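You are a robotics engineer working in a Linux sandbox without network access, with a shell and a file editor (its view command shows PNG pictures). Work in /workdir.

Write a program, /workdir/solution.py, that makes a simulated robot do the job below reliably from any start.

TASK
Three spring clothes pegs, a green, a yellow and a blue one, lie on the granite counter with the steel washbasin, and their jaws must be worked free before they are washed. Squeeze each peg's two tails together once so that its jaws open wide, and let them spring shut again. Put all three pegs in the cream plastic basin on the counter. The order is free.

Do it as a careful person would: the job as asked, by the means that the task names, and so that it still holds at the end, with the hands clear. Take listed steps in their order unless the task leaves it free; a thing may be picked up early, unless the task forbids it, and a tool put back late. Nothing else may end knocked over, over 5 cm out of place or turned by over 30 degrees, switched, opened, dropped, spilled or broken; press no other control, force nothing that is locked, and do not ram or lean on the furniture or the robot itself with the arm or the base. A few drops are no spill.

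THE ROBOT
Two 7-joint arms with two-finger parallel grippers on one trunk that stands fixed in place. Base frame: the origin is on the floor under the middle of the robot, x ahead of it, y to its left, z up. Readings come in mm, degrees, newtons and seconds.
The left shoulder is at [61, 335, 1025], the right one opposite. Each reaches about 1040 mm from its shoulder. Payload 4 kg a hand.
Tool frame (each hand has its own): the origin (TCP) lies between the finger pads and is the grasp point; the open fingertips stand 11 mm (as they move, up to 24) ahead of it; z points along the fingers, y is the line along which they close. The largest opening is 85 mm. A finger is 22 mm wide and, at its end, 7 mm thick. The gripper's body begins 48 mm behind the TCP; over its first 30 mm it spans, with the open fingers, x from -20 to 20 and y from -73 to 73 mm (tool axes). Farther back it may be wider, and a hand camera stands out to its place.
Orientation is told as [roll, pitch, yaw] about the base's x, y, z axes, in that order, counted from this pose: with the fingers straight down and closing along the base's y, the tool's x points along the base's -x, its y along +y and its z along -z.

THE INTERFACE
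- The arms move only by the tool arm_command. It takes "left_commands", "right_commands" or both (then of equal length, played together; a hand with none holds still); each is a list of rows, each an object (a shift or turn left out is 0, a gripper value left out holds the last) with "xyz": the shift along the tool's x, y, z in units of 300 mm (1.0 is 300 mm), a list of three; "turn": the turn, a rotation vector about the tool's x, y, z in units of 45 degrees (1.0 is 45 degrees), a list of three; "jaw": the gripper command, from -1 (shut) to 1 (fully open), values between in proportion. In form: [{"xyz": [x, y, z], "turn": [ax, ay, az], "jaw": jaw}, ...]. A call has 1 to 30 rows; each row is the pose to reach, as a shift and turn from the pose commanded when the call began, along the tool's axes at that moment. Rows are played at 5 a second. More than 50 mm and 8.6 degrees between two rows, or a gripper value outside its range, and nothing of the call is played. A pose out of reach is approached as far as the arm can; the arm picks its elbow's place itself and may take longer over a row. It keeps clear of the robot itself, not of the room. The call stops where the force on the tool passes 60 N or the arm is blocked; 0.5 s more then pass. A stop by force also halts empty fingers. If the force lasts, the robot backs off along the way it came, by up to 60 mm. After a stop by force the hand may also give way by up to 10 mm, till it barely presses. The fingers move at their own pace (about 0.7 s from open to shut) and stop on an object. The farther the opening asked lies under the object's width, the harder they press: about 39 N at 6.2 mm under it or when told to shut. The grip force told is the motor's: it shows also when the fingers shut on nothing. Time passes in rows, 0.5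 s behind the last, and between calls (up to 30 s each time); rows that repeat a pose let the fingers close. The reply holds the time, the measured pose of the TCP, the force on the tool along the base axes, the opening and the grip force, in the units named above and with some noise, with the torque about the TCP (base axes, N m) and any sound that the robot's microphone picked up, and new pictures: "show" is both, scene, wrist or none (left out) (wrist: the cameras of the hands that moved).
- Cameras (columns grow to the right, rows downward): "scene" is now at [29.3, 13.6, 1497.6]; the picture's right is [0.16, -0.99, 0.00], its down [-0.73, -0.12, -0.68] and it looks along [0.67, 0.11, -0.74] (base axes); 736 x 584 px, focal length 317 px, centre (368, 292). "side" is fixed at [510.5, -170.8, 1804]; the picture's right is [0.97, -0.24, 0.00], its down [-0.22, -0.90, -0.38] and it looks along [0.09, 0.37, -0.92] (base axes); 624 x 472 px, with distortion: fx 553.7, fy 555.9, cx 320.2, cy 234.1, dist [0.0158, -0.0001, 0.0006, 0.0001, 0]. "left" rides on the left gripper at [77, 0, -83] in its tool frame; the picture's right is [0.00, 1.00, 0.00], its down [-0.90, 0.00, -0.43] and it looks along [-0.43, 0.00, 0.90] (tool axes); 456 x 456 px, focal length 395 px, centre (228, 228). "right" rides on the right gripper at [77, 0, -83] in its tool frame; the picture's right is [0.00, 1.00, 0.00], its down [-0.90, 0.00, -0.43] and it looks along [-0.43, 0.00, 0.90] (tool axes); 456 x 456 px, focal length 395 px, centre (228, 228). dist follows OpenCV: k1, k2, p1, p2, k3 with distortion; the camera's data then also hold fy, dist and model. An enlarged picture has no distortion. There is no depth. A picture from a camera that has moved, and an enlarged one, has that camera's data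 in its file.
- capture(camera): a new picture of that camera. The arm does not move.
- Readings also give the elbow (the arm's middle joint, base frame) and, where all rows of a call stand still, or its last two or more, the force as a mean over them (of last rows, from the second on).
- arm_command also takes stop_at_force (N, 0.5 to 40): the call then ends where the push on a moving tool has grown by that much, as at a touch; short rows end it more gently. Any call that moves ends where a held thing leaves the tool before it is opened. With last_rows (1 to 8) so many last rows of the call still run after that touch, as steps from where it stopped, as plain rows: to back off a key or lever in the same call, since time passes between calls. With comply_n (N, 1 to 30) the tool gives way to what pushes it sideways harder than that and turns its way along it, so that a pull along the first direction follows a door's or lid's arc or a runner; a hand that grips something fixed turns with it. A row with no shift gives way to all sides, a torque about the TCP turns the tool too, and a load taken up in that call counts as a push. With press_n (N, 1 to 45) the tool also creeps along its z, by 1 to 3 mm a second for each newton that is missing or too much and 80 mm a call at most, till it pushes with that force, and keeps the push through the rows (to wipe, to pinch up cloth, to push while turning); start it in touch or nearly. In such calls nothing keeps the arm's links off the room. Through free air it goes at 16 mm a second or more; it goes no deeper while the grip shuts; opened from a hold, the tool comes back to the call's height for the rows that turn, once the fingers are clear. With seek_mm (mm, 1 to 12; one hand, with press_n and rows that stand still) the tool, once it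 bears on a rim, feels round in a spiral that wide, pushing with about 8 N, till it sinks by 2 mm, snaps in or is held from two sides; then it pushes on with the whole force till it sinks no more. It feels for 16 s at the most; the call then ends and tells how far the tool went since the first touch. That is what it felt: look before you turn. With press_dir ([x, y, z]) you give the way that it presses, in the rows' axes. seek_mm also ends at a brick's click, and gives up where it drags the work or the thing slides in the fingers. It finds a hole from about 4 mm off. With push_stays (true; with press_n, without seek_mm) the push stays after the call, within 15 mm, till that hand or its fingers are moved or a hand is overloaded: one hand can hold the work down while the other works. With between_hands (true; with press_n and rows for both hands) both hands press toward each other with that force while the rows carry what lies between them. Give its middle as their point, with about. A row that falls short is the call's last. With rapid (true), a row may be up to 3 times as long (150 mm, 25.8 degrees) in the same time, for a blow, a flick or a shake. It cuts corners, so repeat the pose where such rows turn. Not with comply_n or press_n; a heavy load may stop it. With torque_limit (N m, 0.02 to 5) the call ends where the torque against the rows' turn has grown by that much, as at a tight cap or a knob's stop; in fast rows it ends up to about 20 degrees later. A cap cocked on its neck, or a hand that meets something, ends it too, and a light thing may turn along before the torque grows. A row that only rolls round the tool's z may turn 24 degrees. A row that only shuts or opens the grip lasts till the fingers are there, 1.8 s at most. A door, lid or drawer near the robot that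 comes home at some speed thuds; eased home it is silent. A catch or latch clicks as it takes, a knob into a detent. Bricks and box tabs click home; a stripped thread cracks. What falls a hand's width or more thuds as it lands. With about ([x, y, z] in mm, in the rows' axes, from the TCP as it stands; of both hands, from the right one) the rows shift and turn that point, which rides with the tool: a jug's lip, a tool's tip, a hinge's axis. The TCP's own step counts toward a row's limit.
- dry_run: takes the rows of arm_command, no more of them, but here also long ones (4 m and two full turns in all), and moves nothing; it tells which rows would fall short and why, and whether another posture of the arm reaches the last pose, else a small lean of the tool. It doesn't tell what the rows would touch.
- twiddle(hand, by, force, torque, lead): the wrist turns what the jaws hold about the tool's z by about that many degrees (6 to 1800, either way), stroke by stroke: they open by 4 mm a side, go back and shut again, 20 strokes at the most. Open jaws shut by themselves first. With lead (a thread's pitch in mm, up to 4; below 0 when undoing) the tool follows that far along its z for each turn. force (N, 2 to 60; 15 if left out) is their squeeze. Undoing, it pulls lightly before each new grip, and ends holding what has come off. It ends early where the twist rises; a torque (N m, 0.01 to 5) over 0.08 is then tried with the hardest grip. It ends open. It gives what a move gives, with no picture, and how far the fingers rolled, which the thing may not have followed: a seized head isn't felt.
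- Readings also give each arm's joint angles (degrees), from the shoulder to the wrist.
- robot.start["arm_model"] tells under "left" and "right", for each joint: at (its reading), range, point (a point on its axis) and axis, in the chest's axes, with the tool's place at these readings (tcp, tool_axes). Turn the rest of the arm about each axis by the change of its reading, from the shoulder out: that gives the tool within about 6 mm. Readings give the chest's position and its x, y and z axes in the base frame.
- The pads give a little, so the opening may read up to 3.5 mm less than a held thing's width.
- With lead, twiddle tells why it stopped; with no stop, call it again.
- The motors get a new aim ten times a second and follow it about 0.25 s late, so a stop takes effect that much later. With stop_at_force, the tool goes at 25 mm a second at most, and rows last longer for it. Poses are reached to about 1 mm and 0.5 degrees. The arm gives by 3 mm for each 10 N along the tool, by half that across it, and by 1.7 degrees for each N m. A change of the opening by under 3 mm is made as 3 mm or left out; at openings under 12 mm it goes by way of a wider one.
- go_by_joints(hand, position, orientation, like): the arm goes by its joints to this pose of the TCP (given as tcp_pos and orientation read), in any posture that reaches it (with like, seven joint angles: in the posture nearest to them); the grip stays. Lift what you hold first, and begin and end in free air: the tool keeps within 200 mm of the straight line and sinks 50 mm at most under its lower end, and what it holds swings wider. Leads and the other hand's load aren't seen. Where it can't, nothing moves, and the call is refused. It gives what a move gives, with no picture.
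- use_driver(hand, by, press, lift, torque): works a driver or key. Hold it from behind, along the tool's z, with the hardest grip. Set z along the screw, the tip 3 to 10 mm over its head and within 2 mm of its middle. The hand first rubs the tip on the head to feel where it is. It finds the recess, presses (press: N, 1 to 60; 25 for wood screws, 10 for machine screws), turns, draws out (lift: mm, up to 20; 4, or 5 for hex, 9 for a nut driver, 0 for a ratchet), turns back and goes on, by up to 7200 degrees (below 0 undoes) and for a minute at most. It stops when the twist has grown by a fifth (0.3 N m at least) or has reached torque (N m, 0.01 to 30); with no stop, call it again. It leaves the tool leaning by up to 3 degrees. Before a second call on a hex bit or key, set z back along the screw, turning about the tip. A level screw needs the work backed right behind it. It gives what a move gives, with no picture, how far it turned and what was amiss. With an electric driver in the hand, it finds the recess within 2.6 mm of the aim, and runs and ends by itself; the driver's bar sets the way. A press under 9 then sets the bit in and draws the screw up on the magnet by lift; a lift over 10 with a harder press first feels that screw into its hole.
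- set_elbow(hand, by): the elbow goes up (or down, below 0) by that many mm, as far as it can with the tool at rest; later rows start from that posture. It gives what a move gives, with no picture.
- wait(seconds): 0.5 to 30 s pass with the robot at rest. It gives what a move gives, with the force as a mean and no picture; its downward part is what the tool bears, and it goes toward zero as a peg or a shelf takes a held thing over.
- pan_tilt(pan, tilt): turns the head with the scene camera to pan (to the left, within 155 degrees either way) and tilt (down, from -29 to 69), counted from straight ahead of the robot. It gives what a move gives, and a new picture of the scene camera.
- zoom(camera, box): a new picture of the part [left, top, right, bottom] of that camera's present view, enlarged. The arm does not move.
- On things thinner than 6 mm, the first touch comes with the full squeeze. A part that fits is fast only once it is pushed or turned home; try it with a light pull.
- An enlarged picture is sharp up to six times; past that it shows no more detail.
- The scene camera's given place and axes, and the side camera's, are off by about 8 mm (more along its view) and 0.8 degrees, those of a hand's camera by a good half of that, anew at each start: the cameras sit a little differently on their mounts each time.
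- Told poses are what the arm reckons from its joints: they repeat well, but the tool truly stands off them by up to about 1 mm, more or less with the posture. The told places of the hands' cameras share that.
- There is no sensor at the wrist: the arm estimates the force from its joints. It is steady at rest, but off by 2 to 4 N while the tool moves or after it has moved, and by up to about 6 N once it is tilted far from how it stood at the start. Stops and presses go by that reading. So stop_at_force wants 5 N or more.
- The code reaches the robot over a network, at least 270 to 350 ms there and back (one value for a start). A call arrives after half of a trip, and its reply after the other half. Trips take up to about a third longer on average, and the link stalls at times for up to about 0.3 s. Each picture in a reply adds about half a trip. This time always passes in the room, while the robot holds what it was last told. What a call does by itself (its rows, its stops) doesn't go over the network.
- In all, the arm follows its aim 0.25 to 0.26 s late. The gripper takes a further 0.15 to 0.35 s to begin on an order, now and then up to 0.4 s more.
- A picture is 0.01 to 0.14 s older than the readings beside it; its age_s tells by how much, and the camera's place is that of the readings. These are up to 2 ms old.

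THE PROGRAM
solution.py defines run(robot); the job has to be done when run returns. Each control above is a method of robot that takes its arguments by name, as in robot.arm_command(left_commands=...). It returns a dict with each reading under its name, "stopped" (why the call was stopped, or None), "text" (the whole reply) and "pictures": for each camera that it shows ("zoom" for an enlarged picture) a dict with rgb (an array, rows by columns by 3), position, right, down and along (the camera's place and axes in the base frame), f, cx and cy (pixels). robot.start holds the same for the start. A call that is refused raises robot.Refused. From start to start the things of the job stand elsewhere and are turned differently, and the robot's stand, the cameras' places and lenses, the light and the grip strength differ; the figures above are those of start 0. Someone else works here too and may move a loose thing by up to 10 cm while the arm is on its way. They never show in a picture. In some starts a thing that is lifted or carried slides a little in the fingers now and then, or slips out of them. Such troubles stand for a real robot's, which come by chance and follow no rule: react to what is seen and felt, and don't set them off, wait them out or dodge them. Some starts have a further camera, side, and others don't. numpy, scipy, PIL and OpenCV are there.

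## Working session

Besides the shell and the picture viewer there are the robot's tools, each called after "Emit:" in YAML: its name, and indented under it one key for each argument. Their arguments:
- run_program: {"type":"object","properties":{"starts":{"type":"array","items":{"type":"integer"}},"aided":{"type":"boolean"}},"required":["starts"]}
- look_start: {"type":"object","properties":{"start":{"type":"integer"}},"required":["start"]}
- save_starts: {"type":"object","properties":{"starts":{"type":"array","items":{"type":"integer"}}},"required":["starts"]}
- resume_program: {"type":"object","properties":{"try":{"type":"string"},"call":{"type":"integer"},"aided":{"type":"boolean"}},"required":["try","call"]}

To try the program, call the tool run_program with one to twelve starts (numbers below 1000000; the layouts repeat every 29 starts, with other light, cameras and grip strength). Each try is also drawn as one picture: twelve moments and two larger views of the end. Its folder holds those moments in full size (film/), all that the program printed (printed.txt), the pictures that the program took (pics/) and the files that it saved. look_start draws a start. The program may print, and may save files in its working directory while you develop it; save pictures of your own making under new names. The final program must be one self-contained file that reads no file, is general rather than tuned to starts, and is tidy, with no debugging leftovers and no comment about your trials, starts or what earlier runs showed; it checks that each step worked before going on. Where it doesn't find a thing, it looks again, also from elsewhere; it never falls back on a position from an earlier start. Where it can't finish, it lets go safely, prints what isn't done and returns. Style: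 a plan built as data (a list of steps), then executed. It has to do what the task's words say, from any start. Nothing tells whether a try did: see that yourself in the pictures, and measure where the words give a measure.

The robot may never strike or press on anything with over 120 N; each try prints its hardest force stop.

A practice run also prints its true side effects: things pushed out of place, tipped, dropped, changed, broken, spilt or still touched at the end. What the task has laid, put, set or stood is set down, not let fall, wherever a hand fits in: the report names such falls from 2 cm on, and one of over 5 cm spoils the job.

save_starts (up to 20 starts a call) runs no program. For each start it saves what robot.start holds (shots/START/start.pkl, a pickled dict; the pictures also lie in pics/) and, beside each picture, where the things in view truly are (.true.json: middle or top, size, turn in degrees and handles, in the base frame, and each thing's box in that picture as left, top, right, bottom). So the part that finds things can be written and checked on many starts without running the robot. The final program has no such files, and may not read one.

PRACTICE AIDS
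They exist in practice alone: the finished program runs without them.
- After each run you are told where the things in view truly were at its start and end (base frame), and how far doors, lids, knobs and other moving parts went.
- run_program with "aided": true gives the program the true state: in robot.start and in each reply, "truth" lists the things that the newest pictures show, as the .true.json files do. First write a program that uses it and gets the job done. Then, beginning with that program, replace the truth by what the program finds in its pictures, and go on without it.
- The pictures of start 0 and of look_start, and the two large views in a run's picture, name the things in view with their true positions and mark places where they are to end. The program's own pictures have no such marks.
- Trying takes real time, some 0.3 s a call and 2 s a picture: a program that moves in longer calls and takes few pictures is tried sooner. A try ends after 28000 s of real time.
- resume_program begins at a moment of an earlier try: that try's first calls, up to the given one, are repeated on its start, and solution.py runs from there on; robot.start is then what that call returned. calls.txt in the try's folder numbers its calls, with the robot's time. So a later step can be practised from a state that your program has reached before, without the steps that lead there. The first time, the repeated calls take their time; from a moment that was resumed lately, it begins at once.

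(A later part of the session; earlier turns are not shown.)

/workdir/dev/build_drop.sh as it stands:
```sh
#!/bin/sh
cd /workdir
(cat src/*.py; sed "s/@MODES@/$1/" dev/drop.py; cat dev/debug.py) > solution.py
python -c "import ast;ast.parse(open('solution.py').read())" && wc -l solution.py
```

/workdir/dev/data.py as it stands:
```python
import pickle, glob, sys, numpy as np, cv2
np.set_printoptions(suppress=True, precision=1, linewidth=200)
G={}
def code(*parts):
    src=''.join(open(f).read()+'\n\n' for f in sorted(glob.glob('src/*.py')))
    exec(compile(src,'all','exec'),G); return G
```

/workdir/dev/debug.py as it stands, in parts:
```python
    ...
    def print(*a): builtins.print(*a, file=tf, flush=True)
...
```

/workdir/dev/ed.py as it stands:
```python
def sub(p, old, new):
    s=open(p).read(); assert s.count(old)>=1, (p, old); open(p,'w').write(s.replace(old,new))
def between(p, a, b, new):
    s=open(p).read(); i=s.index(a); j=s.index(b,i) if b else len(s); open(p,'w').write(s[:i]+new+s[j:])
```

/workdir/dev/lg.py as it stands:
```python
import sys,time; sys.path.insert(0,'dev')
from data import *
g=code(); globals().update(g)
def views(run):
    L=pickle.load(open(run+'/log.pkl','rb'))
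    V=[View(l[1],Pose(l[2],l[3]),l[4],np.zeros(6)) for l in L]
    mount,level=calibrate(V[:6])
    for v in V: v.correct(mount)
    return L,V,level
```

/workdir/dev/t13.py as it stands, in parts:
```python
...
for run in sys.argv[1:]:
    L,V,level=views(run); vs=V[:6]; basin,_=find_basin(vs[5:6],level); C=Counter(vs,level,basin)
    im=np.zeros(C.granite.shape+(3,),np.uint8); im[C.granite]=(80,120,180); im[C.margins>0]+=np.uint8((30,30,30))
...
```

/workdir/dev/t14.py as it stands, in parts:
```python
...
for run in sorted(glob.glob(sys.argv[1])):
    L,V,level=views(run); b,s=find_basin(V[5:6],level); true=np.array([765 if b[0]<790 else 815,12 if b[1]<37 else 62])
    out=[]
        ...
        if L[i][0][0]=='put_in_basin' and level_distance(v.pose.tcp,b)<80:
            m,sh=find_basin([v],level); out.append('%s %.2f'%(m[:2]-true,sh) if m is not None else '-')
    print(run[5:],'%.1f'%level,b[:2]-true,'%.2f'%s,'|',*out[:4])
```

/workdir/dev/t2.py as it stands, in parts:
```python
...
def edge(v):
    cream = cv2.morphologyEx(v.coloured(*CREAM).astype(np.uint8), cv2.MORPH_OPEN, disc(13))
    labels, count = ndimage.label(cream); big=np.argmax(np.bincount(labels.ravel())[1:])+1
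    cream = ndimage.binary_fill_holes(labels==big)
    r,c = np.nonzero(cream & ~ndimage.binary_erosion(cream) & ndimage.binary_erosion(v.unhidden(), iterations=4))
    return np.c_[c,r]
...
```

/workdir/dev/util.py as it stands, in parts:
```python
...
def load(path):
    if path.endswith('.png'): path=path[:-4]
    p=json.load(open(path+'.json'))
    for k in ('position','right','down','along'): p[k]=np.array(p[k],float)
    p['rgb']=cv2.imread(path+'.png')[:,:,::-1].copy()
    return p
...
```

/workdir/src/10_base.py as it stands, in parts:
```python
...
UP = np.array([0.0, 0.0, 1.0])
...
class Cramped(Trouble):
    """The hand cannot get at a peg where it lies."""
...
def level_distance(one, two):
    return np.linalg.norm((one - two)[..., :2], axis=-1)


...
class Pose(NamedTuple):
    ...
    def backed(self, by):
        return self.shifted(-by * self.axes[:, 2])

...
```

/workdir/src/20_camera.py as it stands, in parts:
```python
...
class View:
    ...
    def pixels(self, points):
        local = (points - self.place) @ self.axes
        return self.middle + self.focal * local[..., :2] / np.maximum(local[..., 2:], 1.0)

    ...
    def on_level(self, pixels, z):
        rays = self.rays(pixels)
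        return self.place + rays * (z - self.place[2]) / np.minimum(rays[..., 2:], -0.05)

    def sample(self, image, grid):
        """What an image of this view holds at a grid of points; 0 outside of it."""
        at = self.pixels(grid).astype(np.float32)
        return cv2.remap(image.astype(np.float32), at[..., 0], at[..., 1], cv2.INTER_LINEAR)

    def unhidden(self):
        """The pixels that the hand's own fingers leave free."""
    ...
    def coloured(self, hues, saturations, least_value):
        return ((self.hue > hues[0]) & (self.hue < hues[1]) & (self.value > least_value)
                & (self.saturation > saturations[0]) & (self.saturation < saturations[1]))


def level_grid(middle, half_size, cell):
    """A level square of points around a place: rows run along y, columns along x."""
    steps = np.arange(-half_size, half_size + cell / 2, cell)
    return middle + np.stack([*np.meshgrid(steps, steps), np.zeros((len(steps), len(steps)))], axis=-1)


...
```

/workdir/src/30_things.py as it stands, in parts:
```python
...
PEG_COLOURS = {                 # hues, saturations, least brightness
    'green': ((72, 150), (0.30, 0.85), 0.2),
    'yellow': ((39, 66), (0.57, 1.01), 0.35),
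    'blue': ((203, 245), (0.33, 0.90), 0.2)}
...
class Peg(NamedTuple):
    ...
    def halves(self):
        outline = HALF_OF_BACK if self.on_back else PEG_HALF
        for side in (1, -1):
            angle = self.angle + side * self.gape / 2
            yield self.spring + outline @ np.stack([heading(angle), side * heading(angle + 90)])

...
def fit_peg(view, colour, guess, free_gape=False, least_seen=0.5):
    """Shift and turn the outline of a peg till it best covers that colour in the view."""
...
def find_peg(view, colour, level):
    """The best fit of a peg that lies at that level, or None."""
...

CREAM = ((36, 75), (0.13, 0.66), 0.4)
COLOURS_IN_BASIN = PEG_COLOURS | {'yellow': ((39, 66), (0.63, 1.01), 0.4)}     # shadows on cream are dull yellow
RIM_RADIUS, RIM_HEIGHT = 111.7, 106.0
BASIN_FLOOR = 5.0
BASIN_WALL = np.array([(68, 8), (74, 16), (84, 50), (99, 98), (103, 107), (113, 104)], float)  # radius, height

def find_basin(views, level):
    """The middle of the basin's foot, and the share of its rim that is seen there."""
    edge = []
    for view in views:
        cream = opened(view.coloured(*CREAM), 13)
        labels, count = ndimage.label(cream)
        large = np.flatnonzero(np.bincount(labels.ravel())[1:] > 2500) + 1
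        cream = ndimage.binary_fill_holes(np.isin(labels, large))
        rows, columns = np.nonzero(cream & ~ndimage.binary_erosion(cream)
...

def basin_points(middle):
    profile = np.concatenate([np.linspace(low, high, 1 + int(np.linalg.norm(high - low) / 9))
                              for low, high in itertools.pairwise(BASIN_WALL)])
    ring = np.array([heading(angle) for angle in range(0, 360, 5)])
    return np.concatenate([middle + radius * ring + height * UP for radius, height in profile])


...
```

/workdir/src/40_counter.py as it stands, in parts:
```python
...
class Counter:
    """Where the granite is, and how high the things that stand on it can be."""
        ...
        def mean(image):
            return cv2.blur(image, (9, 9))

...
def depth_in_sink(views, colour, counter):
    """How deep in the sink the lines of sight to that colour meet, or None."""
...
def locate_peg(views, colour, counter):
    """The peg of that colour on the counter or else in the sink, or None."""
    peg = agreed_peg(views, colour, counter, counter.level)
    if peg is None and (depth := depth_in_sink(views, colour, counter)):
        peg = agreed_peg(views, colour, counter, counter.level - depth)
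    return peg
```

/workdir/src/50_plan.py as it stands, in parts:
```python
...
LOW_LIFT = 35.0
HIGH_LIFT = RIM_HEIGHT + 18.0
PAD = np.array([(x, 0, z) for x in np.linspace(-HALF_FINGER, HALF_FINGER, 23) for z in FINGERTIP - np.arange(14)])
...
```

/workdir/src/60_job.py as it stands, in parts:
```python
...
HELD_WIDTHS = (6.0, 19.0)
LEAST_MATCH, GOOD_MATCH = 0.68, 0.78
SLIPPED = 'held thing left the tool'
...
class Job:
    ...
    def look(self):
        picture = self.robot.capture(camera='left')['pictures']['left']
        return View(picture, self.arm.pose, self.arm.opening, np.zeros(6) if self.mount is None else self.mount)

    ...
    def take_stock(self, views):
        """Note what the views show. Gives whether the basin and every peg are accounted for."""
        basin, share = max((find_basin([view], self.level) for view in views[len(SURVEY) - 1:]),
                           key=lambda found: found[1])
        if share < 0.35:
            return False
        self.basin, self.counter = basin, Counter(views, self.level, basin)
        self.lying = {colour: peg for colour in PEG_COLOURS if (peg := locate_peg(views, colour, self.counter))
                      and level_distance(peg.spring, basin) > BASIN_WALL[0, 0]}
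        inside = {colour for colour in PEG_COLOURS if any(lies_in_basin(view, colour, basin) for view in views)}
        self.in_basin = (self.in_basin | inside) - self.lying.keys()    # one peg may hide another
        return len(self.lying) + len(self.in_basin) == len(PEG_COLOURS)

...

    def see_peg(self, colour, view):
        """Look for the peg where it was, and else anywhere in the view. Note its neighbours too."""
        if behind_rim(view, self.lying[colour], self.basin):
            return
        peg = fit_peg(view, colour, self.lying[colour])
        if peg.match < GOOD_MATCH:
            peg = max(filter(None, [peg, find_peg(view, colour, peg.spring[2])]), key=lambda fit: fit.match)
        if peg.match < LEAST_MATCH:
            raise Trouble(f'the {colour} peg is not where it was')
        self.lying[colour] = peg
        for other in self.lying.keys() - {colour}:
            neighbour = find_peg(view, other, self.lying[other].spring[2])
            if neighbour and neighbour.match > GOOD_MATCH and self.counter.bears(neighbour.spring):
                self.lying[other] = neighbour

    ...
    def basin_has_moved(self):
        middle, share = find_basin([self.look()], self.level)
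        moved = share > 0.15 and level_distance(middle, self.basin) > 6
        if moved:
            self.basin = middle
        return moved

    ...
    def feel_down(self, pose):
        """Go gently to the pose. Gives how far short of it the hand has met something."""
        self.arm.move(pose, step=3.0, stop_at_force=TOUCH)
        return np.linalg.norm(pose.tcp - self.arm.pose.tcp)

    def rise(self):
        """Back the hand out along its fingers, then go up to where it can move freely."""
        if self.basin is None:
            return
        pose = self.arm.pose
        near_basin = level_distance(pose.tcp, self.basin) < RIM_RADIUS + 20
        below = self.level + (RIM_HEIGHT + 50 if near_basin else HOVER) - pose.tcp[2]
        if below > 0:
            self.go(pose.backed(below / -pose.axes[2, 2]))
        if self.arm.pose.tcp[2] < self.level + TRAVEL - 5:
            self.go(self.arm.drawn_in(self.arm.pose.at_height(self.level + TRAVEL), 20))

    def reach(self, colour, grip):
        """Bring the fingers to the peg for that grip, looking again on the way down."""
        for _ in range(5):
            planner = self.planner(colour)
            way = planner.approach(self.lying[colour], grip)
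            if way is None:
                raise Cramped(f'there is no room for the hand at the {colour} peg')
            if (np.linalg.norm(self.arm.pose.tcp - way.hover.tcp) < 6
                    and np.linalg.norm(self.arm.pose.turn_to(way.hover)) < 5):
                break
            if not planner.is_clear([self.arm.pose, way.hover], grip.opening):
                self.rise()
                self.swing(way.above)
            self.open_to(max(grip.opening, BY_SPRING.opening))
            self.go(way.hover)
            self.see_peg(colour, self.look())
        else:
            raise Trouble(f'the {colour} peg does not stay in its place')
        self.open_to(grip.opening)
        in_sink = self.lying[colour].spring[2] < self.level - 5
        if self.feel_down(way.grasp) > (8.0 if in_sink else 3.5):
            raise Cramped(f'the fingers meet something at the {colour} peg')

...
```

View /workdir/v/a.png

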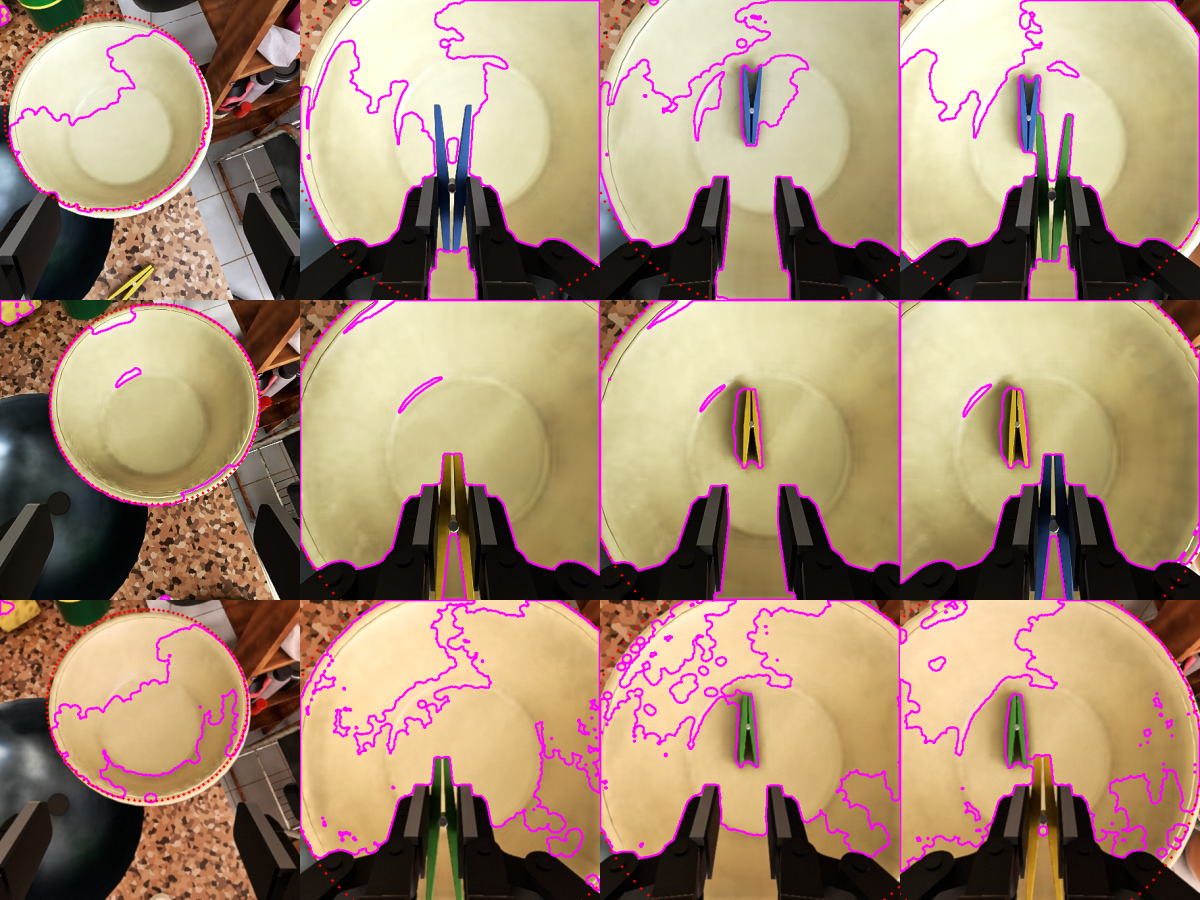

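```bash
cd /workdir && python - <<'EOF'
import sys; sys.path.insert(0,'dev')
from ed import *
p='src/30_things.py'
between(p,'def find_basin','def basin_points','''def find_basin(view, level):
    """The middle of the basin's foot, and the share of its rim that shows there as a bright edge."""
    grid = level_grid(view.on_level(view.middle, level + RIM_HEIGHT), 300, 1.0)
    seen = view.sample(ndimage.binary_erosion(view.unhidden(), iterations=4), grid) > 0.99
    brightness = cv2.GaussianBlur(np.log(view.sample(view.rgb[..., 1], grid) + 20), (0, 0), 1.2)
    slopes = np.array(np.gradient(brightness)[::-1])
    slopes *= seen / (np.hypot(*slopes) + 0.02)
    offsets = level_grid(np.zeros(3), round(RIM_RADIUS) + 4, 1.0).transpose(2, 0, 1)[:2]
    ring = np.exp(-(np.hypot(*offsets) - RIM_RADIUS) ** 2)
    inward = -offsets / RIM_RADIUS * ring / ring.sum()
    shares = sum(cv2.filter2D(slope, -1, way, borderType=cv2.BORDER_CONSTANT) for slope, way in zip(slopes, inward))
    best = np.unravel_index(shares.argmax(), shares.shape)
    inside = seen & (level_distance(grid, grid[best]) < RIM_RADIUS)
    is_cream = inside.any() and view.sample(view.coloured(*CREAM), grid)[inside].mean() > 0.5
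    return grid[best] - RIM_HEIGHT * UP, shares[best] * is_cream


''')
sub(p,"CREAM = ((36, 75), (0.13, 0.66), 0.4)","CREAM = ((27, 85), (0.05, 0.66), 0.35)")
p='src/60_job.py'
sub(p,"find_basin([view], self.level)","find_basin(view, self.level)"); sub(p,"find_basin([self.look()], self.level)","find_basin(self.look(), self.level)")
import glob,re
for f in glob.glob('dev/t*.py'):
    s=open(f).read(); t=s.replace('find_basin(V[5:6],','find_basin(V[5],').replace('find_basin(vs[5:6],','find_basin(vs[5],').replace('find_basin([v],','find_basin(v,')
    if t!=s: open(f,'w').write(t)
EOF
python dev/t14.py 'runs/01[0124]*'
cat > dev/t16.py <<'EOF'
import sys; sys.path.insert(0,'dev')
from lg import *
for run in sorted(glob.glob(sys.argv[1])):
    L,V,level=views(run); vs=V[:6]; b,_=find_basin(V[5],level); C=Counter(vs,level,b); out=[]
    g=np.concatenate([np.stack([v.sample(v.rgb[...,k],C.grid)[C.granite&(v.sample(v.unhidden(),C.grid)>.99)] for k in range(3)],1) for v in vs[:5]]).mean(0)
    out.append('gran %3.0f %.2f %.2f'%(g[0],g[1]/g[0],g[2]/g[0]))
    for c in PEG_COLOURS:
        px=[]
        for i,v in enumerate(V[:45]):
            if L[i][0]==('squeeze',c) and v.pose.tcp[2]>930:
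                p=find_peg(v,c,level)
                if p and p.match>.7:
                    pts=np.concatenate([np.linspace(h[[0,1]].mean(0),h[[3,4]].mean(0),60)[8:-4] for h in p.halves()])+10*UP
                    q=np.round(v.pixels(pts)).astype(int); q=q[(q>=0).all(1)&(q<456).all(1)]; q=q[v.unhidden()[q[:,1],q[:,0]]]
                    px.append(np.stack([a[q[:,1],q[:,0]] for a in (v.hue,v.saturation,v.value)],1))
        if px:
            a=np.percentile(np.concatenate(px),[15,85],axis=0); out.append('%s h%3.0f-%3.0f s%.2f-%.2f v%.2f'%(c[0],a[0,0],a[1,0],a[0,1],a[1,1],a[0,2]))
    print('%-12s'%run[5:],' | '.join(out))
EOF
python dev/t16.py 'runs/01[0124]*'
```

```text
010_start13 859.1 [-2.1  0.5] 0.77 | [-1.6  0.5] 0.29 [-1.3  1. ] 0.09 [84.2 96.9] 0.07
010_start18 859.1 [0.1 1. ] 0.73 | [-6.9 -2.9] 0.15 [0.4 0.6] 0.21 [0.2 1.8] 0.10
010_start4 860.4 [-2.2 -0.1] 0.88 | [-1.6 -1.4] 0.12 [98.5 90.4] 0.07 [-9.4 -2.6] 0.07
011_start1 860.4 [-1.8 -0.1] 0.83 | [ 0.1 -1.3] 0.12 [-0.  -2.4] 0.11 [ 80.5 100. ] 0.07 [123.9 -80.6] 0.07
011_start2 860.2 [-1.5  0.3] 0.79 | [-1.4 -1.2] 0.10 [-1.7 -1.6] 0.09 [23.1 62.6] 0.07 [-9.1 69.5] 0.07
011_start3 859.9 [-3.9 -1.5] 0.75 | [-3.  -1.5] 0.24 [-3.7 -1.2] 0.24 [-9.5 -3.8] 0.09 [ 82.8 101.5] 0.09
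011_start5 860.6 [-2.9  2.1] 0.84 | [-0.9 -0.6] 0.12 [-0.8 -1.4] 0.11 [91.8 34.5] 0.08 [-9.3 -1.1] 0.07
011_start6 858.9 [-1.9  0.2] 0.83 | [108.    0.7] 0.07 [-4.3 -8.3] 0.08 [94.7 30.2] 0.08 [126.4 -80.8] 0.07
011_start7 860.5 [-2.8 -0.1] 0.85 | [-9.1 -3.8] 0.11 [-9.  -4.5] 0.11 [-1.3  0.5] 0.16 [-1.4  0.4] 0.16
011_start8 859.7 [0.1 0. ] 0.81 | [-13.   73.8] 0.07 [-12.2  73.1] 0.06 [-17.7  63.5] 0.07 [ 81.1 101.4] 0.07
011_start9 859.9 [-3.5  0.7] 0.74 | [-9.9 -1.9] 0.11 [-9.8 -2.5] 0.10 [-1.1  2. ] 0.17 [0.5 1.2] 0.17
012_start10 859.2 [-0.9  0.7] 0.79 |
012_start11 860.3 [-0.9  0.9] 0.85 |
012_start12 859.8 [-0.   1.1] 0.83 |
014_start14 859.4 [-0.4 -0.3] 0.76 | [-6.4 -3.1] 0.10 [-6.7 -3. ] 0.10 [0.2 0. ] 0.14
014_start15 860.1 [-1.5 -0. ] 0.87 |
010_start13  gran 143 0.71 0.49 | g h108-109 s0.59-0.61 v0.58 | y h 48- 49 s0.78-0.79 v0.85 | b h215-216 s0.59-0.61 v0.59
010_start18  gran 147 0.72 0.54 | g h110-111 s0.59-0.60 v0.60 | y h 50- 51 s0.78-0.79 v0.81 | b h218-218 s0.61-0.62 v0.68
010_start4   gran 153 0.67 0.46 | g h104-105 s0.61-0.63 v0.57 | y h 47- 47 s0.79-0.81 v0.83 | b h217-218 s0.57-0.59 v0.61
011_start1   gran 141 0.72 0.57 | g h113-114 s0.56-0.58 v0.55 | y h 49- 50 s0.75-0.77 v0.75 | b h217-218 s0.63-0.65 v0.71
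011_start2   gran 183 0.79 0.65 | g h113-114 s0.51-0.54 v0.71 | y h 53- 54 s0.68-0.69 v0.90 | b h216-216 s0.59-0.60 v0.80
011_start3   gran 134 0.70 0.47 | g h106-108 s0.61-0.64 v0.58 | y h 48- 50 s0.81-0.83 v0.79 | b h216-217 s0.60-0.63 v0.55
011_start5   gran 150 0.68 0.46 | g h102-103 s0.61-0.63 v0.56 | y h 48- 48 s0.79-0.81 v0.82 | b h216-217 s0.55-0.56 v0.61
011_start6   gran 138 0.70 0.48 | g h108-109 s0.50-0.55 v0.58 | y h 49- 50 s0.80-0.82 v0.80 | b h216-217 s0.61-0.62 v0.63
011_start7   gran 131 0.66 0.46 | g h107-108 s0.60-0.62 v0.50 | y h 44- 45 s0.84-0.85 v0.74 | b h218-219 s0.63-0.65 v0.50
011_start8   gran 153 0.70 0.48 | g h103-104 s0.60-0.62 v0.61 | y h 49- 49 s0.78-0.80 v0.79 | b h216-217 s0.53-0.55 v0.54
011_start9   gran 165 0.74 0.55 | g h110-111 s0.56-0.58 v0.66 | y h 50- 51 s0.76-0.77 v0.85 | b h216-217 s0.60-0.61 v0.75
012_start10  gran 147 0.75 0.54 | g h109-110 s0.59-0.62 v0.55 | y h 52- 52 s0.74-0.76 v0.79 | b h215-216 s0.61-0.62 v0.68
012_start11  gran 138 0.66 0.41 | g h102-103 s0.66-0.68 v0.50 | y h 46- 47 s0.82-0.84 v0.81 | b h214-215 s0.57-0.58 v0.51
012_start12  gran 182 0.77 0.59 | y h 51- 51 s0.73-0.75 v0.86 | b h212-213 s0.56-0.59 v0.78
014_start14  gran 146 0.71 0.50 | g h105-106 s0.61-0.62 v0.57 | y h 48- 49 s0.80-0.81 v0.77 | b h217-218 s0.57-0.59 v0.63
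014_start15  gran 174 0.66 0.46 | g h 98-100 s0.60-0.61 v0.58 | b h217-218 s0.49-0.50 v0.65
```

```bash
cd /workdir && sed -i 's/V\[:45\]/V[:70]/' dev/t16.py && python dev/t16.py 'runs/014_start15' && cat > dev/t17.py <<'EOF'
import sys; sys.path.insert(0,'dev')
from lg import *
D=[views(r) for r in sorted(glob.glob('runs/01[0124]*'))]
for R,H in ((111.7,106),(112.5,104),(113,102),(113.5,101),(112.3,102)):
    g['RIM_RADIUS'],g['RIM_HEIGHT']=R,H; e=[];s=[];cl=[]
    for L,V,level in D:
        b,sh=find_basin(V[5],level); true=np.array([765 if b[0]<790 else 815,12 if b[1]<37 else 62]); e.append(b[:2]-true); s.append(sh)
    print(R,H,np.mean(e,0),np.std(e,0),np.abs(e).max(0),'%.3f'%np.mean(s))
EOF
python dev/t17.py
```

```text
014_start15  gran 174 0.66 0.46 | g h 98-100 s0.59-0.61 v0.59 | y h 45- 45 s0.80-0.81 v0.93 | b h217-218 s0.49-0.50 v0.65
111.7 106 [-1.6  0.3] [1.2 0.8] [3.9 2.1] 0.807
112.5 104 [-1.   0.2] [1.2 0.7] [3.1 2. ] 0.806
113 102 [-0.4 -0.2] [1.  0.8] [2.3 1.8] 0.804
113.5 101 [-0.1 -0. ] [1.1 1. ] [2.1 1.8] 0.804
112.3 102 [-0.5 -0.5] [1.1 0.8] [2.3 1.7] 0.774
```

```bash
cd /workdir && python - <<'EOF'
import sys; sys.path.insert(0,'dev')
from ed import *
sub('src/30_things.py',"RIM_RADIUS, RIM_HEIGHT = 111.7, 106.0\n","RIM_RADIUS, RIM_HEIGHT = 113.0, 102.0       # the rim's outer edge\n")
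sub('src/50_plan.py',"HIGH_LIFT = RIM_HEIGHT + 18.0","HIGH_LIFT = RIM_HEIGHT + 22.0")
p='src/60_job.py'
sub(p,"RIM_HEIGHT + 50 if","RIM_HEIGHT + 55 if")
sub(p,"share > 0.15 and level_distance(middle, self.basin) > 6","share > 0.2 and level_distance(middle, self.basin) > 8")
between(p,"        in_sink = self.lying","            raise Cramped(f'the fingers meet","""        leeway = 8.0 if self.is_in_sink(colour) else 0.0        # the sink's floor is curved
        if self.feel_down(way.grasp.backed(-leeway)) > 3.5 + 2 * leeway:
""")
sub(p,"        if peg.match < LEAST_MATCH:\n","        if peg.match < (TILTED_MATCH if self.is_in_sink(colour) else LEAST_MATCH):\n")
sub(p,"LEAST_MATCH, GOOD_MATCH = 0.68, 0.78","TILTED_MATCH, LEAST_MATCH, GOOD_MATCH = 0.45, 0.68, 0.78")
sub(p,"    def see_peg(self",'''    def is_in_sink(self, colour):
        return self.lying[colour].spring[2] < self.level - 5

    def see_peg(self''')
EOF
dev/build_drop.sh "['slide',('sink',-80,190)]"
```

```text
1196 solution.py
```

Emit:
run_program:
  starts: [14,15]

```text
start 14: the program ran to its end; ended at 1009 s after 387 calls; force stops 0; side effects: drawer peg5 was dropped, not set down; clothes peg was let fall 16 cm into its place; picture: runs/015_start14/film.png
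truly, at the start (base frame, mm): clothes peg jaw middle [445.0, 144.0, 866.0], turned to -0.0 degrees (shut 0.0, open 17.0); clothes peg middle [455.0, 145.0, 866.0], turned -92.0 degrees; small basin middle [765.0, 62.0, 913.0], turned -90.0 degrees; clothes peg jaw middle [625.0, 33.0, 866.0], turned to -0.0 degrees (shut 0.0, open 17.0); clothes peg middle [616.0, 36.0, 866.0], turned 64.0 degrees; clothes peg jaw middle [514.0, 209.0, 866.0], turned to -0.0 degrees (shut 0.0, open 17.0); clothes peg middle [507.0, 216.0, 866.0], turned 41.0 degrees; soap sliver middle [525.0, 137.0, 863.0], turned -60.0 degrees; body lotion pump middle [497.0, 506.0, 1030.0], slid to -0.0 (shut 0.0, open 13.0)
truly, at the end (base frame, mm): clothes peg jaw middle [785.0, 45.0, 870.0], turned to -0.0 degrees (shut 0.0, open 17.0); clothes peg middle [782.0, 36.0, 870.0], turned 156.0 degrees; small basin middle [765.0, 62.0, 913.0], turned -90.0 degrees; clothes peg jaw middle [690.0, 264.0, 744.0], turned to -0.0 degrees (shut 0.0, open 17.0); clothes peg middle [682.0, 268.0, 745.0], turned 61.0 degrees; clothes peg jaw middle [793.0, 61.0, 870.0], turned to -0.0 degrees (shut 0.0, open 17.0); clothes peg middle [795.0, 71.0, 870.0], turned -18.0 degrees; soap sliver middle [525.0, 137.0, 863.0], turned -60.0 degrees; disinfectant bottle middle [994.0, 88.0, 979.0], turned -65.0 degrees; soap box middle [915.0, -272.0, 1050.0], turned -80.0 degrees; wooden spatula middle [855.0, -300.0, 1032.0], turned -85.0 degrees; sponge middle [1015.0, 198.0, 894.0]; pocket comb middle [877.0, -300.0, 1293.0], turned -90.0 degrees; washbasin tap middle [757.0, 480.0, 1071.0], turned to 0.0 degrees (shut 0.0, open 120.0)
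truly, parts that move: clothes peg jaw turns from 0 (shut) to 17 (open) degrees: -0 at the start, -0 to -0 on the way, -0 at the end; clothes peg jaw turns from 0 (shut) to 17 (open) degrees: -0 at the start, -0 to -0 on the way, -0 at the end; clothes peg jaw turns from 0 (shut) to 17 (open) degrees: -0 at the start, -0 to -0 on the way, -0 at the end; body lotion pump slides from 0 (shut) to 13 (open) mm: -0 at the start, -0 to -0 on the way, -0 at the end; hand wash pump slides from 0 (shut) to 13 (open) mm: -0 at the start, -0 to -0 on the way, -0 at the end; washbasin tap turns from 0 (shut) to 120 (open) degrees: 0 at the start, 0 to 0 on the way, 0 at the end; clothes peg jaw turns from 0 (shut) to 17 (open) degrees: -0 at the start, -0 to -0 on the way, -0 at the end; clothes peg jaw turns from 0 (shut) to 17 (open) degrees: -0 at the start, -0 to 17 on the way, 17 at the end
make_room: the fingertips have missed the yellow peg
put_in_basin: INDUCED drop at [685.2 251.3 922.9]
put_in_basin: the peg has slipped out
put_in_basin: the yellow peg is not between the fingers
put_in_basin: the yellow peg is not between the fingers
put_in_basin: the yellow peg is not between the fingers
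put_in_basin: the yellow peg is not between the fingers
put_in_basin: the fingers meet something at the yellow peg
make_room: there is no open place for the yellow peg
make_room: there is no open place for the yellow peg
make_room: there is no open place for the yellow peg
make_room: there is no open place for the yellow peg
Not done: the yellow peg is not in the basin

start 15: the program ran to its end; ended at 545 s after 208 calls; force stops 0; side effects: drawer peg5 was dropped, not set down; clothes peg was let fall 16 cm into its place; picture: runs/015_start15/film.png
truly, at the start (base frame, mm): clothes peg jaw middle [586.0, 270.0, 866.0], turned to -0.0 degrees (shut 0.0, open 17.0); clothes peg middle [577.0, 273.0, 866.0], turned 64.0 degrees; small basin middle [815.0, 12.0, 913.0], turned -90.0 degrees; clothes peg jaw middle [517.0, -23.0, 866.0], turned to -0.0 degrees (shut 0.0, open 17.0); clothes peg middle [527.0, -24.0, 866.0], turned -106.0 degrees; clothes peg jaw middle [515.0, 86.0, 866.0], turned to -0.0 degrees (shut 0.0, open 17.0); clothes peg middle [505.0, 85.0, 866.0], turned 88.0 degrees; body lotion pump middle [547.0, 456.0, 1030.0], slid to -0.0 (shut 0.0, open 13.0); hand wash pump middle [625.0, 459.0, 1000.0], slid to -0.0 (shut 0.0, open 13.0); body lotion bottle middle [550.0, 460.0, 933.0], turned -40.0 degrees; soap sliver middle [575.0, 87.0, 863.0], turned -60.0 degrees; nail brush middle [597.0, 384.0, 888.0], turned -28.0 degrees; hand wash bottle middle [625.0, 462.0, 918.0], turned -10.0 degrees
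truly, at the end (base frame, mm): clothes peg jaw middle [831.0, -16.0, 870.0], turned to -0.0 degrees (shut 0.0, open 17.0); clothes peg middle [833.0, -6.0, 870.0], turned -22.0 degrees; small basin middle [815.0, 12.0, 913.0], turned -90.0 degrees; clothes peg jaw middle [777.0, 206.0, 743.0], turned to -0.0 degrees (shut 0.0, open 17.0); clothes peg middle [785.0, 201.0, 744.0], turned 65.0 degrees; clothes peg jaw middle [842.0, 23.0, 870.0], turned to -0.0 degrees (shut 0.0, open 17.0); clothes peg middle [839.0, 13.0, 870.0], turned 156.0 degrees; body lotion pump middle [547.0, 456.0, 1030.0], slid to -0.0 (shut 0.0, open 13.0); hand wash pump middle [625.0, 459.0, 1000.0], slid to -0.0 (shut 0.0, open 13.0); soap sliver middle [575.0, 87.0, 863.0], turned -60.0 degrees; body lotion bottle middle [550.0, 460.0, 933.0], turned -40.0 degrees; nail brush middle [597.0, 384.0, 888.0], turned -28.0 degrees; hand wash bottle middle [625.0, 462.0, 918.0], turned -10.0 degrees; washbasin tap middle [807.0, 430.0, 1071.0], turned to 0.0 degrees (shut 0.0, open 120.0); round soap cake middle [735.0, 436.0, 905.0], turned -90.0 degrees
truly, parts that move: clothes peg jaw turns from 0 (shut) to 17 (open) degrees: -0 at the start, -0 to -0 on the way, -0 at the end; clothes peg jaw turns from 0 (shut) to 17 (open) degrees: -0 at the start, -0 to -0 on the way, -0 at the end; clothes peg jaw turns from 0 (shut) to 17 (open) degrees: -0 at the start, -0 to -0 on the way, -0 at the end; body lotion pump slides from 0 (shut) to 13 (open) mm: -0 at the start, -0 to -0 on the way, -0 at the end; hand wash pump slides from 0 (shut) to 13 (open) mm: -0 at the start, -0 to -0 on the way, -0 at the end; washbasin tap turns from 0 (shut) to 120 (open) degrees: 0 at the start, 0 to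 0 on the way, 0 at the end; clothes peg jaw turns from 0 (shut) to 17 (open) degrees: -0 at the start, -0 to -0 on the way, -0 at the end; clothes peg jaw turns from 0 (shut) to 17 (open) degrees: -0 at the start, -0 to -0 on the way, -0 at the end
put_in_basin: INDUCED drop at [734.7 202.7 922.9]
Not done: the yellow peg is not in the basin
```

```bash
cd /workdir && awk '/> make_room/{p=1;print;next} /> squeeze|> let_go|> put_in/{p=0} p' runs/015_start14/trace.txt | grep -v 'w85\|w22\|w23\|look' | cut -c1-130 | head -22; echo; awk '/> make_room/{p=1;print;next} /> squeeze|> let_go|> put_in/{p=0} p' runs/015_start15/trace.txt | grep -v 'w85\|w22\|w23\|look' | cut -c1-130 | head -24; echo; grep -n -B16 'has slipped' runs/015_start14/trace.txt | cut -c1-170;  grep -n -B5 -m1 'not between' runs/015_start14/trace.txt | cut -c1-170
```

```text
> make_room yellow
   peg [622.6  37.2 859.5] 63.9 m0.94
   peg [622.6  37.6 859.5] 64.0 m0.93
   . 55.0 [601.9  44.3 964.5] (y160 p20 r0) w0.0 F [ 1.7  1.  -0.2] el_y 242 
   . 61.3 [623.4  37.4 898.4] (y160 p20 r0) w0.0 F [0.7 0.7 1.1] el_y 224 
   . 63.6 [623.6  37.1 888.5] (y160 p20 r0) w0.0 F [1.3 0.7 1.3] el_y 222 
make_room: the fingertips have missed the yellow peg
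> make_room yellow
   peg [576.   98.6 859.5] 66.9 m0.93
   .114.8 [577.7  97.6 966.2] (y160 p0 r0) w0.0 F [-0.8  1.1  1.5] el_y 226 
   .121.1 [575.4  98.5 896.9] (y160 p0 r0) w0.0 F [1.1 0.4 1.3] el_y 219 
   .123.0 [575.6  98.3 895.1] (y160 p0 r0) w0.0 F [0.3 0.4 2.4] el_y 219 stopped in row 5 (left hand): the force on the tool chang
   .126.8 [539.1  43.7 895. ] (y160 p0 r0) w0.0 F [2.7 4.6 8.1] el_y 192 
   .128.7 [536.7  41.8 959.4] (y160 p0 r0) w0.0 F [-0.1  0.1 -0.7] el_y 201 
   peg [538.4  45.2 859.5] 67.6 m0.93
> make_room blue
   peg [513.2 214.6 859.5] 41.2 m0.91
   .237.1 [514.4 214.9 966.9] (y160 p0 r0) w0.0 F [0.8 1.3 1.4] el_y 294 
   .243.4 [513.1 214.6 895.9] (y160 p0 r0) w0.0 F [0.6 1.1 0.9] el_y 286 
   .245.2 [513.  214.5 895.3] (y160 p0 r0) w0.0 F [0.1 1.4 1.6] el_y 285 stopped in row 4 (left hand): the force on the tool chang
   .248.1 [491.8 243.8 895.2] (y160 p0 r0) w0.0 F [ 3.3 -3.6  8.6] el_y 301 
   .250.0 [488.9 245.9 960.2] (y160 p0 r0) w0.0 F [ 0.5  1.1 -2.5] el_y 307 

> make_room yellow
   peg [520.7 -27.1 860.1] -106.0 m0.91
   . 54.0 [521.3 -24.8 966.9] (y160 p0 r0) w0.0 F [ 1.1 -0.2  0.2] el_y 170 
   . 60.3 [520.6 -26.9 897.4] (y160 p0 r0) w0.0 F [ 2.6 -1.3 -1.6] el_y 159 
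   . 62.2 [521.2 -27.1 894.9] (y160 p0 r0) w0.0 F [ 1.6 -1.   1.1] el_y 159 stopped in row 5 (left hand): the force on the tool ch
   . 65.7 [571.4  -9.9 894.8] (y160 p0 r0) w0.0 F [-2.1 -2.7  7.4] el_y 166 
   . 67.8 [572.3  -7.  958.6] (y160 p0 r0) w0.0 F [ 2.4 -0.7 -2.4] el_y 173 
   peg [571.4  -8.4 860.1] -106.3 m0.90
> make_room blue
   peg [510.4  88.1 860.1] 87.5 m0.85
   .198.0 [510.8  87.5 967.1] (y160 p0 r0) w0.0 F [ 2.3 -1.7 -1.7] el_y 234 
   .204.3 [510.1  87.8 897.3] (y160 p0 r0) w0.0 F [ 1.3  0.5 -0.3] el_y 224 
   .206.2 [510.1  87.8 895.1] (y160 p0 r0) w0.0 F [1.8 0.4 0.1] el_y 224 stopped in row 5 (left hand): the force on the tool chang
   .209.5 [508.1  37.8 894.9] (y160 p0 r0) w0.0 F [1.  4.1 6.2] el_y 196 
   .211.6 [506.   36.7 958.2] (y160 p0 r0) w0.0 F [ 0.4 -0.1 -0.6] el_y 208 
   peg [507.6  38.  860.1] 87.8 m0.84
> make_room green
   peg [582.3 274.  860.1] 63.4 m0.91
   .304.2 [582.7 272.7 967.1] (y160 p0 r0) w0.0 F [ 2.1  0.5 -1.2] el_y 312 
   .310.5 [581.9 274.3 896.4] (y160 p0 r0) w0.0 F [ 0.5 -0.2  0.7] el_y 310 
   .312.4 [581.9 274.2 894.9] (y160 p0 r0) w0.0 F [ 1.5 -0.8  0.7] el_y 310 stopped in row 5 (left hand): the force on the tool ch
   .314.9 [557.5 276.  894.9] (y160 p1 r0) w0.0 F [ 5.7 -1.1  7.6] el_y 312 
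   .317.0 [553.9 276.4 959.2] (y160 p0 r0) w0.0 F [ 2.  -0.7 -1.3] el_y 315 
   peg [555.1 276.7 860.1] 62.6 m0.90

133-   .269.5 [458.1 221.1 885.9] (y-143 p0 r0) w26.8 F [ 1.1 -0.8  1.9] el_y 269 
134-   .271.4 [458.  221.2 955.6] (y-143 p0 r0) w26.8 F [ 0.2  0.5 -0.2] el_y 282 
135-   look 31
136-   peg [490.3 245.4 859.5] 36.8 m0.88
137-> put_in_basin blue
138-   .273.8 [458.  221.3 955.3] (y-143 p0 r0) w22.4 F [ 0.2  0.6 -0.2] el_y 282 
139-   .276.1 [464.2 225.6 951. ] (y-143 p27 r0) w22.8 F [-0.2  0.   1.3] el_y 249 
140-   look 32
141-   peg [491.  245.1 859.5] 36.9 m0.88
142-   .283.0 [489.5 244.1 887.1] (y-143 p27 r0) w22.8 F [1.  0.2 2.2] el_y 211 
143-   look 33
144-   .285.6 [489.6 244.  887.2] (y-143 p27 r0) w14.8 F [1.  0.1 2.2] el_y 211 
145-   .287.6 [475.6 233.6 922.9] (y-143 p27 r0) w14.4 F [0.6 1.3 0.3] el_y 231 
146-   .289.9 [501.3 101.3 921.6] (y-167 p27 r0) w14.4 F [0.2 1.5 1.9] el_y 206 
147-   .291.9 [578.7  67.3 922.8] (y171 p27 r0) w0.0 F [-1.7  1.4  0.1] el_y 232 stopped in row 6 (left hand): the held thing left the tool; the commanded pose is now the
148-   .293.6 [578.3  67.5 922.9] (y171 p27 r0) w0.0 F [-1.6  1.2  0.4] el_y 232 
149:put_in_basin: the peg has slipped out
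240-   .486.7 [680.5 264.3 828.8] (y-136 p27 r0) w23.7 F [0.4 0.5 2.1] el_y 222 
241-   look 53
242-   peg [703.6 284.9 737.5] 42.5 m0.69
243-   .493.4 [701.9 282.5 771.5] (y-137 p27 r0) w23.7 F [ 0.1 -0.1  1.7] el_y 223 stopped in row 25 (left hand): the force on the tool changed by as much as was asked; t
244-   look 54
245:put_in_basin: the yellow peg is not between the fingers
```

```bash
cd /workdir && python - <<'EOF'
import pickle,cv2,numpy as np
L=pickle.load(open('runs/015_start14/log.pkl','rb')); M=pickle.load(open('runs/015_start15/log.pkl','rb'))
ims=[L[53],L[54],M[-9],M[-3]]
cv2.imwrite('v/a.png',np.hstack([cv2.resize(l[1]['rgb'][:,:,::-1],(320,320),interpolation=cv2.INTER_AREA) for l in ims]))
EOF
cat > dev/t18.py <<'EOF'
import sys; sys.path.insert(0,'dev')
from lg import *
D={r:views(r) for r in ['runs/015_start14','runs/015_start15','runs/014_start15','runs/011_start2','runs/011_start7','runs/012_start11']}
for lv in (0.35,0.2,0.1):
    for c in PEG_COLOURS: PEG_COLOURS[c]=PEG_COLOURS[c][:2]+(lv if c=='yellow' else min(lv,.2),)
    print('least',lv)
    for r,c in (('runs/015_start14','yellow'),('runs/015_start15','yellow'),('runs/014_start15','blue')):
        L,V,level=D[r]; vs=V[-9:] if r[-2:]=='15' else V[-6:]; b,_=find_basin(vs[5],level); C=Counter(vs,level,b); p=locate_peg(vs,c,C)
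        print('  sink',r[5:],depth_in_sink(vs,c,C),p and '%s %.0f %s %.2f'%(p.spring,p.angle,p.on_back,p.match))
    L,V,level=D['runs/015_start14']; print('  near',[round(fit_peg(V[i],'yellow',Peg(np.array([703.6,284.9,737.5]),42.5)).match,2) for i in (53,54)])
    for r,(L,V,level) in D.items():
        b,_=find_basin(V[5],level); C=Counter(V[:6],level,b)
        print('  top',r[5:],[p and round(p.match,2) for p in (locate_peg(V[:6],c,C) for c in PEG_COLOURS)],len(C.clutter),end=';')
    print()
EOF
python dev/t18.py
```

```text
least 0.35
  sink 015_start14 119.0 [689.3 269.9 740.5] 63 False 0.86
  sink 015_start15 139.5 None
  sink 014_start15 119.5 [806.3 195.6 740.6] 354 False 0.78
  near [np.float64(0.69), np.float64(0.1)]
  top 015_start14 [np.float64(0.91), np.float64(0.89), np.float64(0.88)] 2196;  top 015_start15 [np.float64(0.88), np.float64(0.81), np.float64(0.83)] 2429;  top 014_start15 [np.float64(0.88), np.float64(0.81), np.float64(0.83)] 2429;  top 011_start2 [np.float64(0.85), np.float64(0.86), np.float64(0.89)] 2101;  top 011_start7 [np.float64(0.91), np.float64(0.92), np.float64(0.87)] 2565;  top 012_start11 [np.float64(0.92), np.float64(0.92), np.float64(0.84)] 2472;
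least 0.2
  sink 015_start14 120.0 [690.1 269.9 739.5] 63 False 0.89
  sink 015_start15 140.0 None
  sink 014_start15 119.5 [806.3 195.6 740.6] 354 False 0.78
  near [np.float64(0.62), np.float64(0.23)]
  top 015_start14 [np.float64(0.91), np.float64(0.88), np.float64(0.88)] 2196;  top 015_start15 [np.float64(0.88), np.float64(0.8), np.float64(0.83)] 2429;  top 014_start15 [np.float64(0.88), np.float64(0.8), np.float64(0.83)] 2429;  top 011_start2 [np.float64(0.85), np.float64(0.85), np.float64(0.89)] 2096;  top 011_start7 [np.float64(0.91), np.float64(0.91), np.float64(0.87)] 2576;  top 012_start11 [np.float64(0.92), np.float64(0.92), np.float64(0.84)] 2501;
least 0.1
  sink 015_start14 122.0 [690.6 269.5 737.5] 63 False 0.88
  sink 015_start15 140.0 None
  sink 014_start15 121.5 [807.6 195.8 738.6] 353 False 0.73
  near [np.float64(0.61), np.float64(0.24)]
  top 015_start14 [np.float64(0.91), np.float64(0.88), np.float64(0.88)] 2188;  top 015_start15 [np.float64(0.87), np.float64(0.8), np.float64(0.84)] 2429;  top 014_start15 [np.float64(0.87), np.float64(0.8), np.float64(0.84)] 2429;  top 011_start2 [np.float64(0.83), np.float64(0.85), np.float64(0.89)] 2190;  top 011_start7 [np.float64(0.88), np.float64(0.9), np.float64(0.85)] 2576;  top 012_start11 [np.float64(0.91), np.float64(0.92), np.float64(0.87)] 2501;
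```

View /workdir/v/a.png

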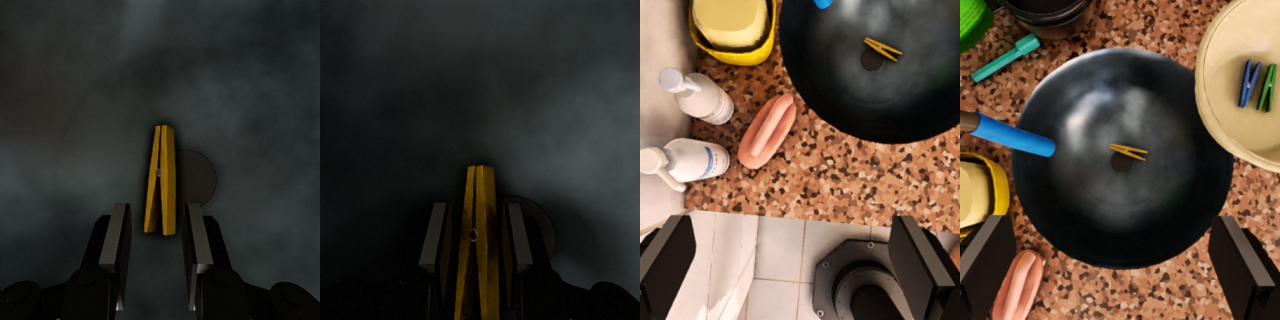

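```bash
cd /workdir && cat > dev/t19.py <<'EOF'
import sys; sys.path.insert(0,'dev')
from lg import *
D={r:views(r) for r in ['runs/015_start14','runs/015_start15','runs/011_start2','runs/011_start7','runs/012_start11','runs/010_start4']}
for h,lv in ((39,0.35),(36,0.22),(34,0.22),(32,0.22)):
    PEG_COLOURS['yellow']=((h,66),(0.57,1.01),lv)
    print('hue',h,'least',lv)
    for r,c in (('runs/015_start14','yellow'),('runs/015_start15','yellow')):
        L,V,level=D[r]; vs=V[-9:] if r[-2:]=='15' else V[-6:]; b,_=find_basin(vs[5],level); C=Counter(vs,level,b); p=locate_peg(vs,c,C)
        print('  sink',r[5:],depth_in_sink(vs,c,C),p and '%s %.0f %s %.2f'%(p.spring,p.angle,p.on_back,p.match))
    L,V,level=D['runs/015_start14']; print('  near',*['%.2f'%fit_peg(V[i],'yellow',Peg(np.array([703.6,284.9,737.5]),42.5)).match for i in (53,54)])
    for r,(L,V,level) in D.items():
        b,_=find_basin(V[5],level); C=Counter(V[:6],level,b); p=locate_peg(V[:6],'yellow',C)
        fr=np.mean([v.sample(v.coloured(*PEG_COLOURS['yellow']),C.grid)[ndimage.binary_erosion(C.granite,iterations=5)].mean() for v in V[:5]])
        sh=[fit_peg(V[i],'yellow',p).match for i in range(len(V)) if L[i][0][1:]==('yellow',) and V[i].pose.tcp[2]<900][:2]
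        print('  %s m%.2f gran%.1f%% cl%d'%(r[9:],p.match,100*fr,len(C.clutter)),*['%.2f'%s for s in sh],end=';')
    print()
EOF
python dev/t19.py
```

```text
hue 39 least 0.35
  sink 015_start14 119.0 [689.3 269.9 740.5] 63 False 0.86
  sink 015_start15 139.5 None
  near 0.69 0.10
  start14 m0.89 gran0.0% cl2196 0.00 0.00;  start15 m0.81 gran0.1% cl2429 0.00 0.00;  start2 m0.86 gran0.1% cl2101 0.87 0.00;  start7 m0.92 gran0.0% cl2565 0.84 0.55;  start11 m0.92 gran0.1% cl2472 0.86 0.87;  start4 m0.89 gran0.1% cl2500 0.85 0.80;
hue 36 least 0.22
  sink 015_start14 118.0 [689.4 270.1 741.5] 63 False 0.90
  sink 015_start15 122.5 [783.7 206.9 737.6] 67 False 0.85
  near 0.64 0.46
  start14 m0.83 gran0.1% cl2225 0.00 0.00;  start15 m0.76 gran0.1% cl2442 0.00 0.00;  start2 m0.80 gran0.1% cl2091 0.87 0.00;  start7 m0.89 gran0.0% cl2581 0.89 0.68;  start11 m0.90 gran0.2% cl2460 0.91 0.92;  start4 m0.87 gran0.1% cl2515 0.91 0.90;
hue 34 least 0.22
  sink 015_start14 118.0 [689.4 270.1 741.5] 63 False 0.89
  sink 015_start15 122.5 [783.7 206.7 737.6] 67 False 0.86
  near 0.65 0.46
  start14 m0.79 gran0.1% cl2195 0.00 0.00;  start15 m0.73 gran0.1% cl2465 0.00 0.00;  start2 m0.78 gran0.1% cl2094 0.87 0.00;  start7 m0.87 gran0.0% cl2588 0.90 0.69;  start11 m0.86 gran0.2% cl2469 0.92 0.92;  start4 m0.84 gran0.1% cl2521 0.93 0.91;
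hue 32 least 0.22
  sink 015_start14 118.0 [689.4 270.1 741.5] 63 False 0.89
  sink 015_start15 122.5 [783.5 207.1 737.6] 68 False 0.87
  near 0.65 0.46
  start14 m0.76 gran0.1% cl2194 0.00 0.00;  start15 m0.70 gran0.1% cl2467 0.00 0.00;  start2 m0.75 gran0.1% cl2088 0.87 0.00;  start7 m0.85 gran0.0% cl2588 0.89 0.69;  start11 m0.82 gran0.2% cl2441 0.92 0.93;  start4 m0.81 gran0.1% cl2554 0.94 0.92;
```

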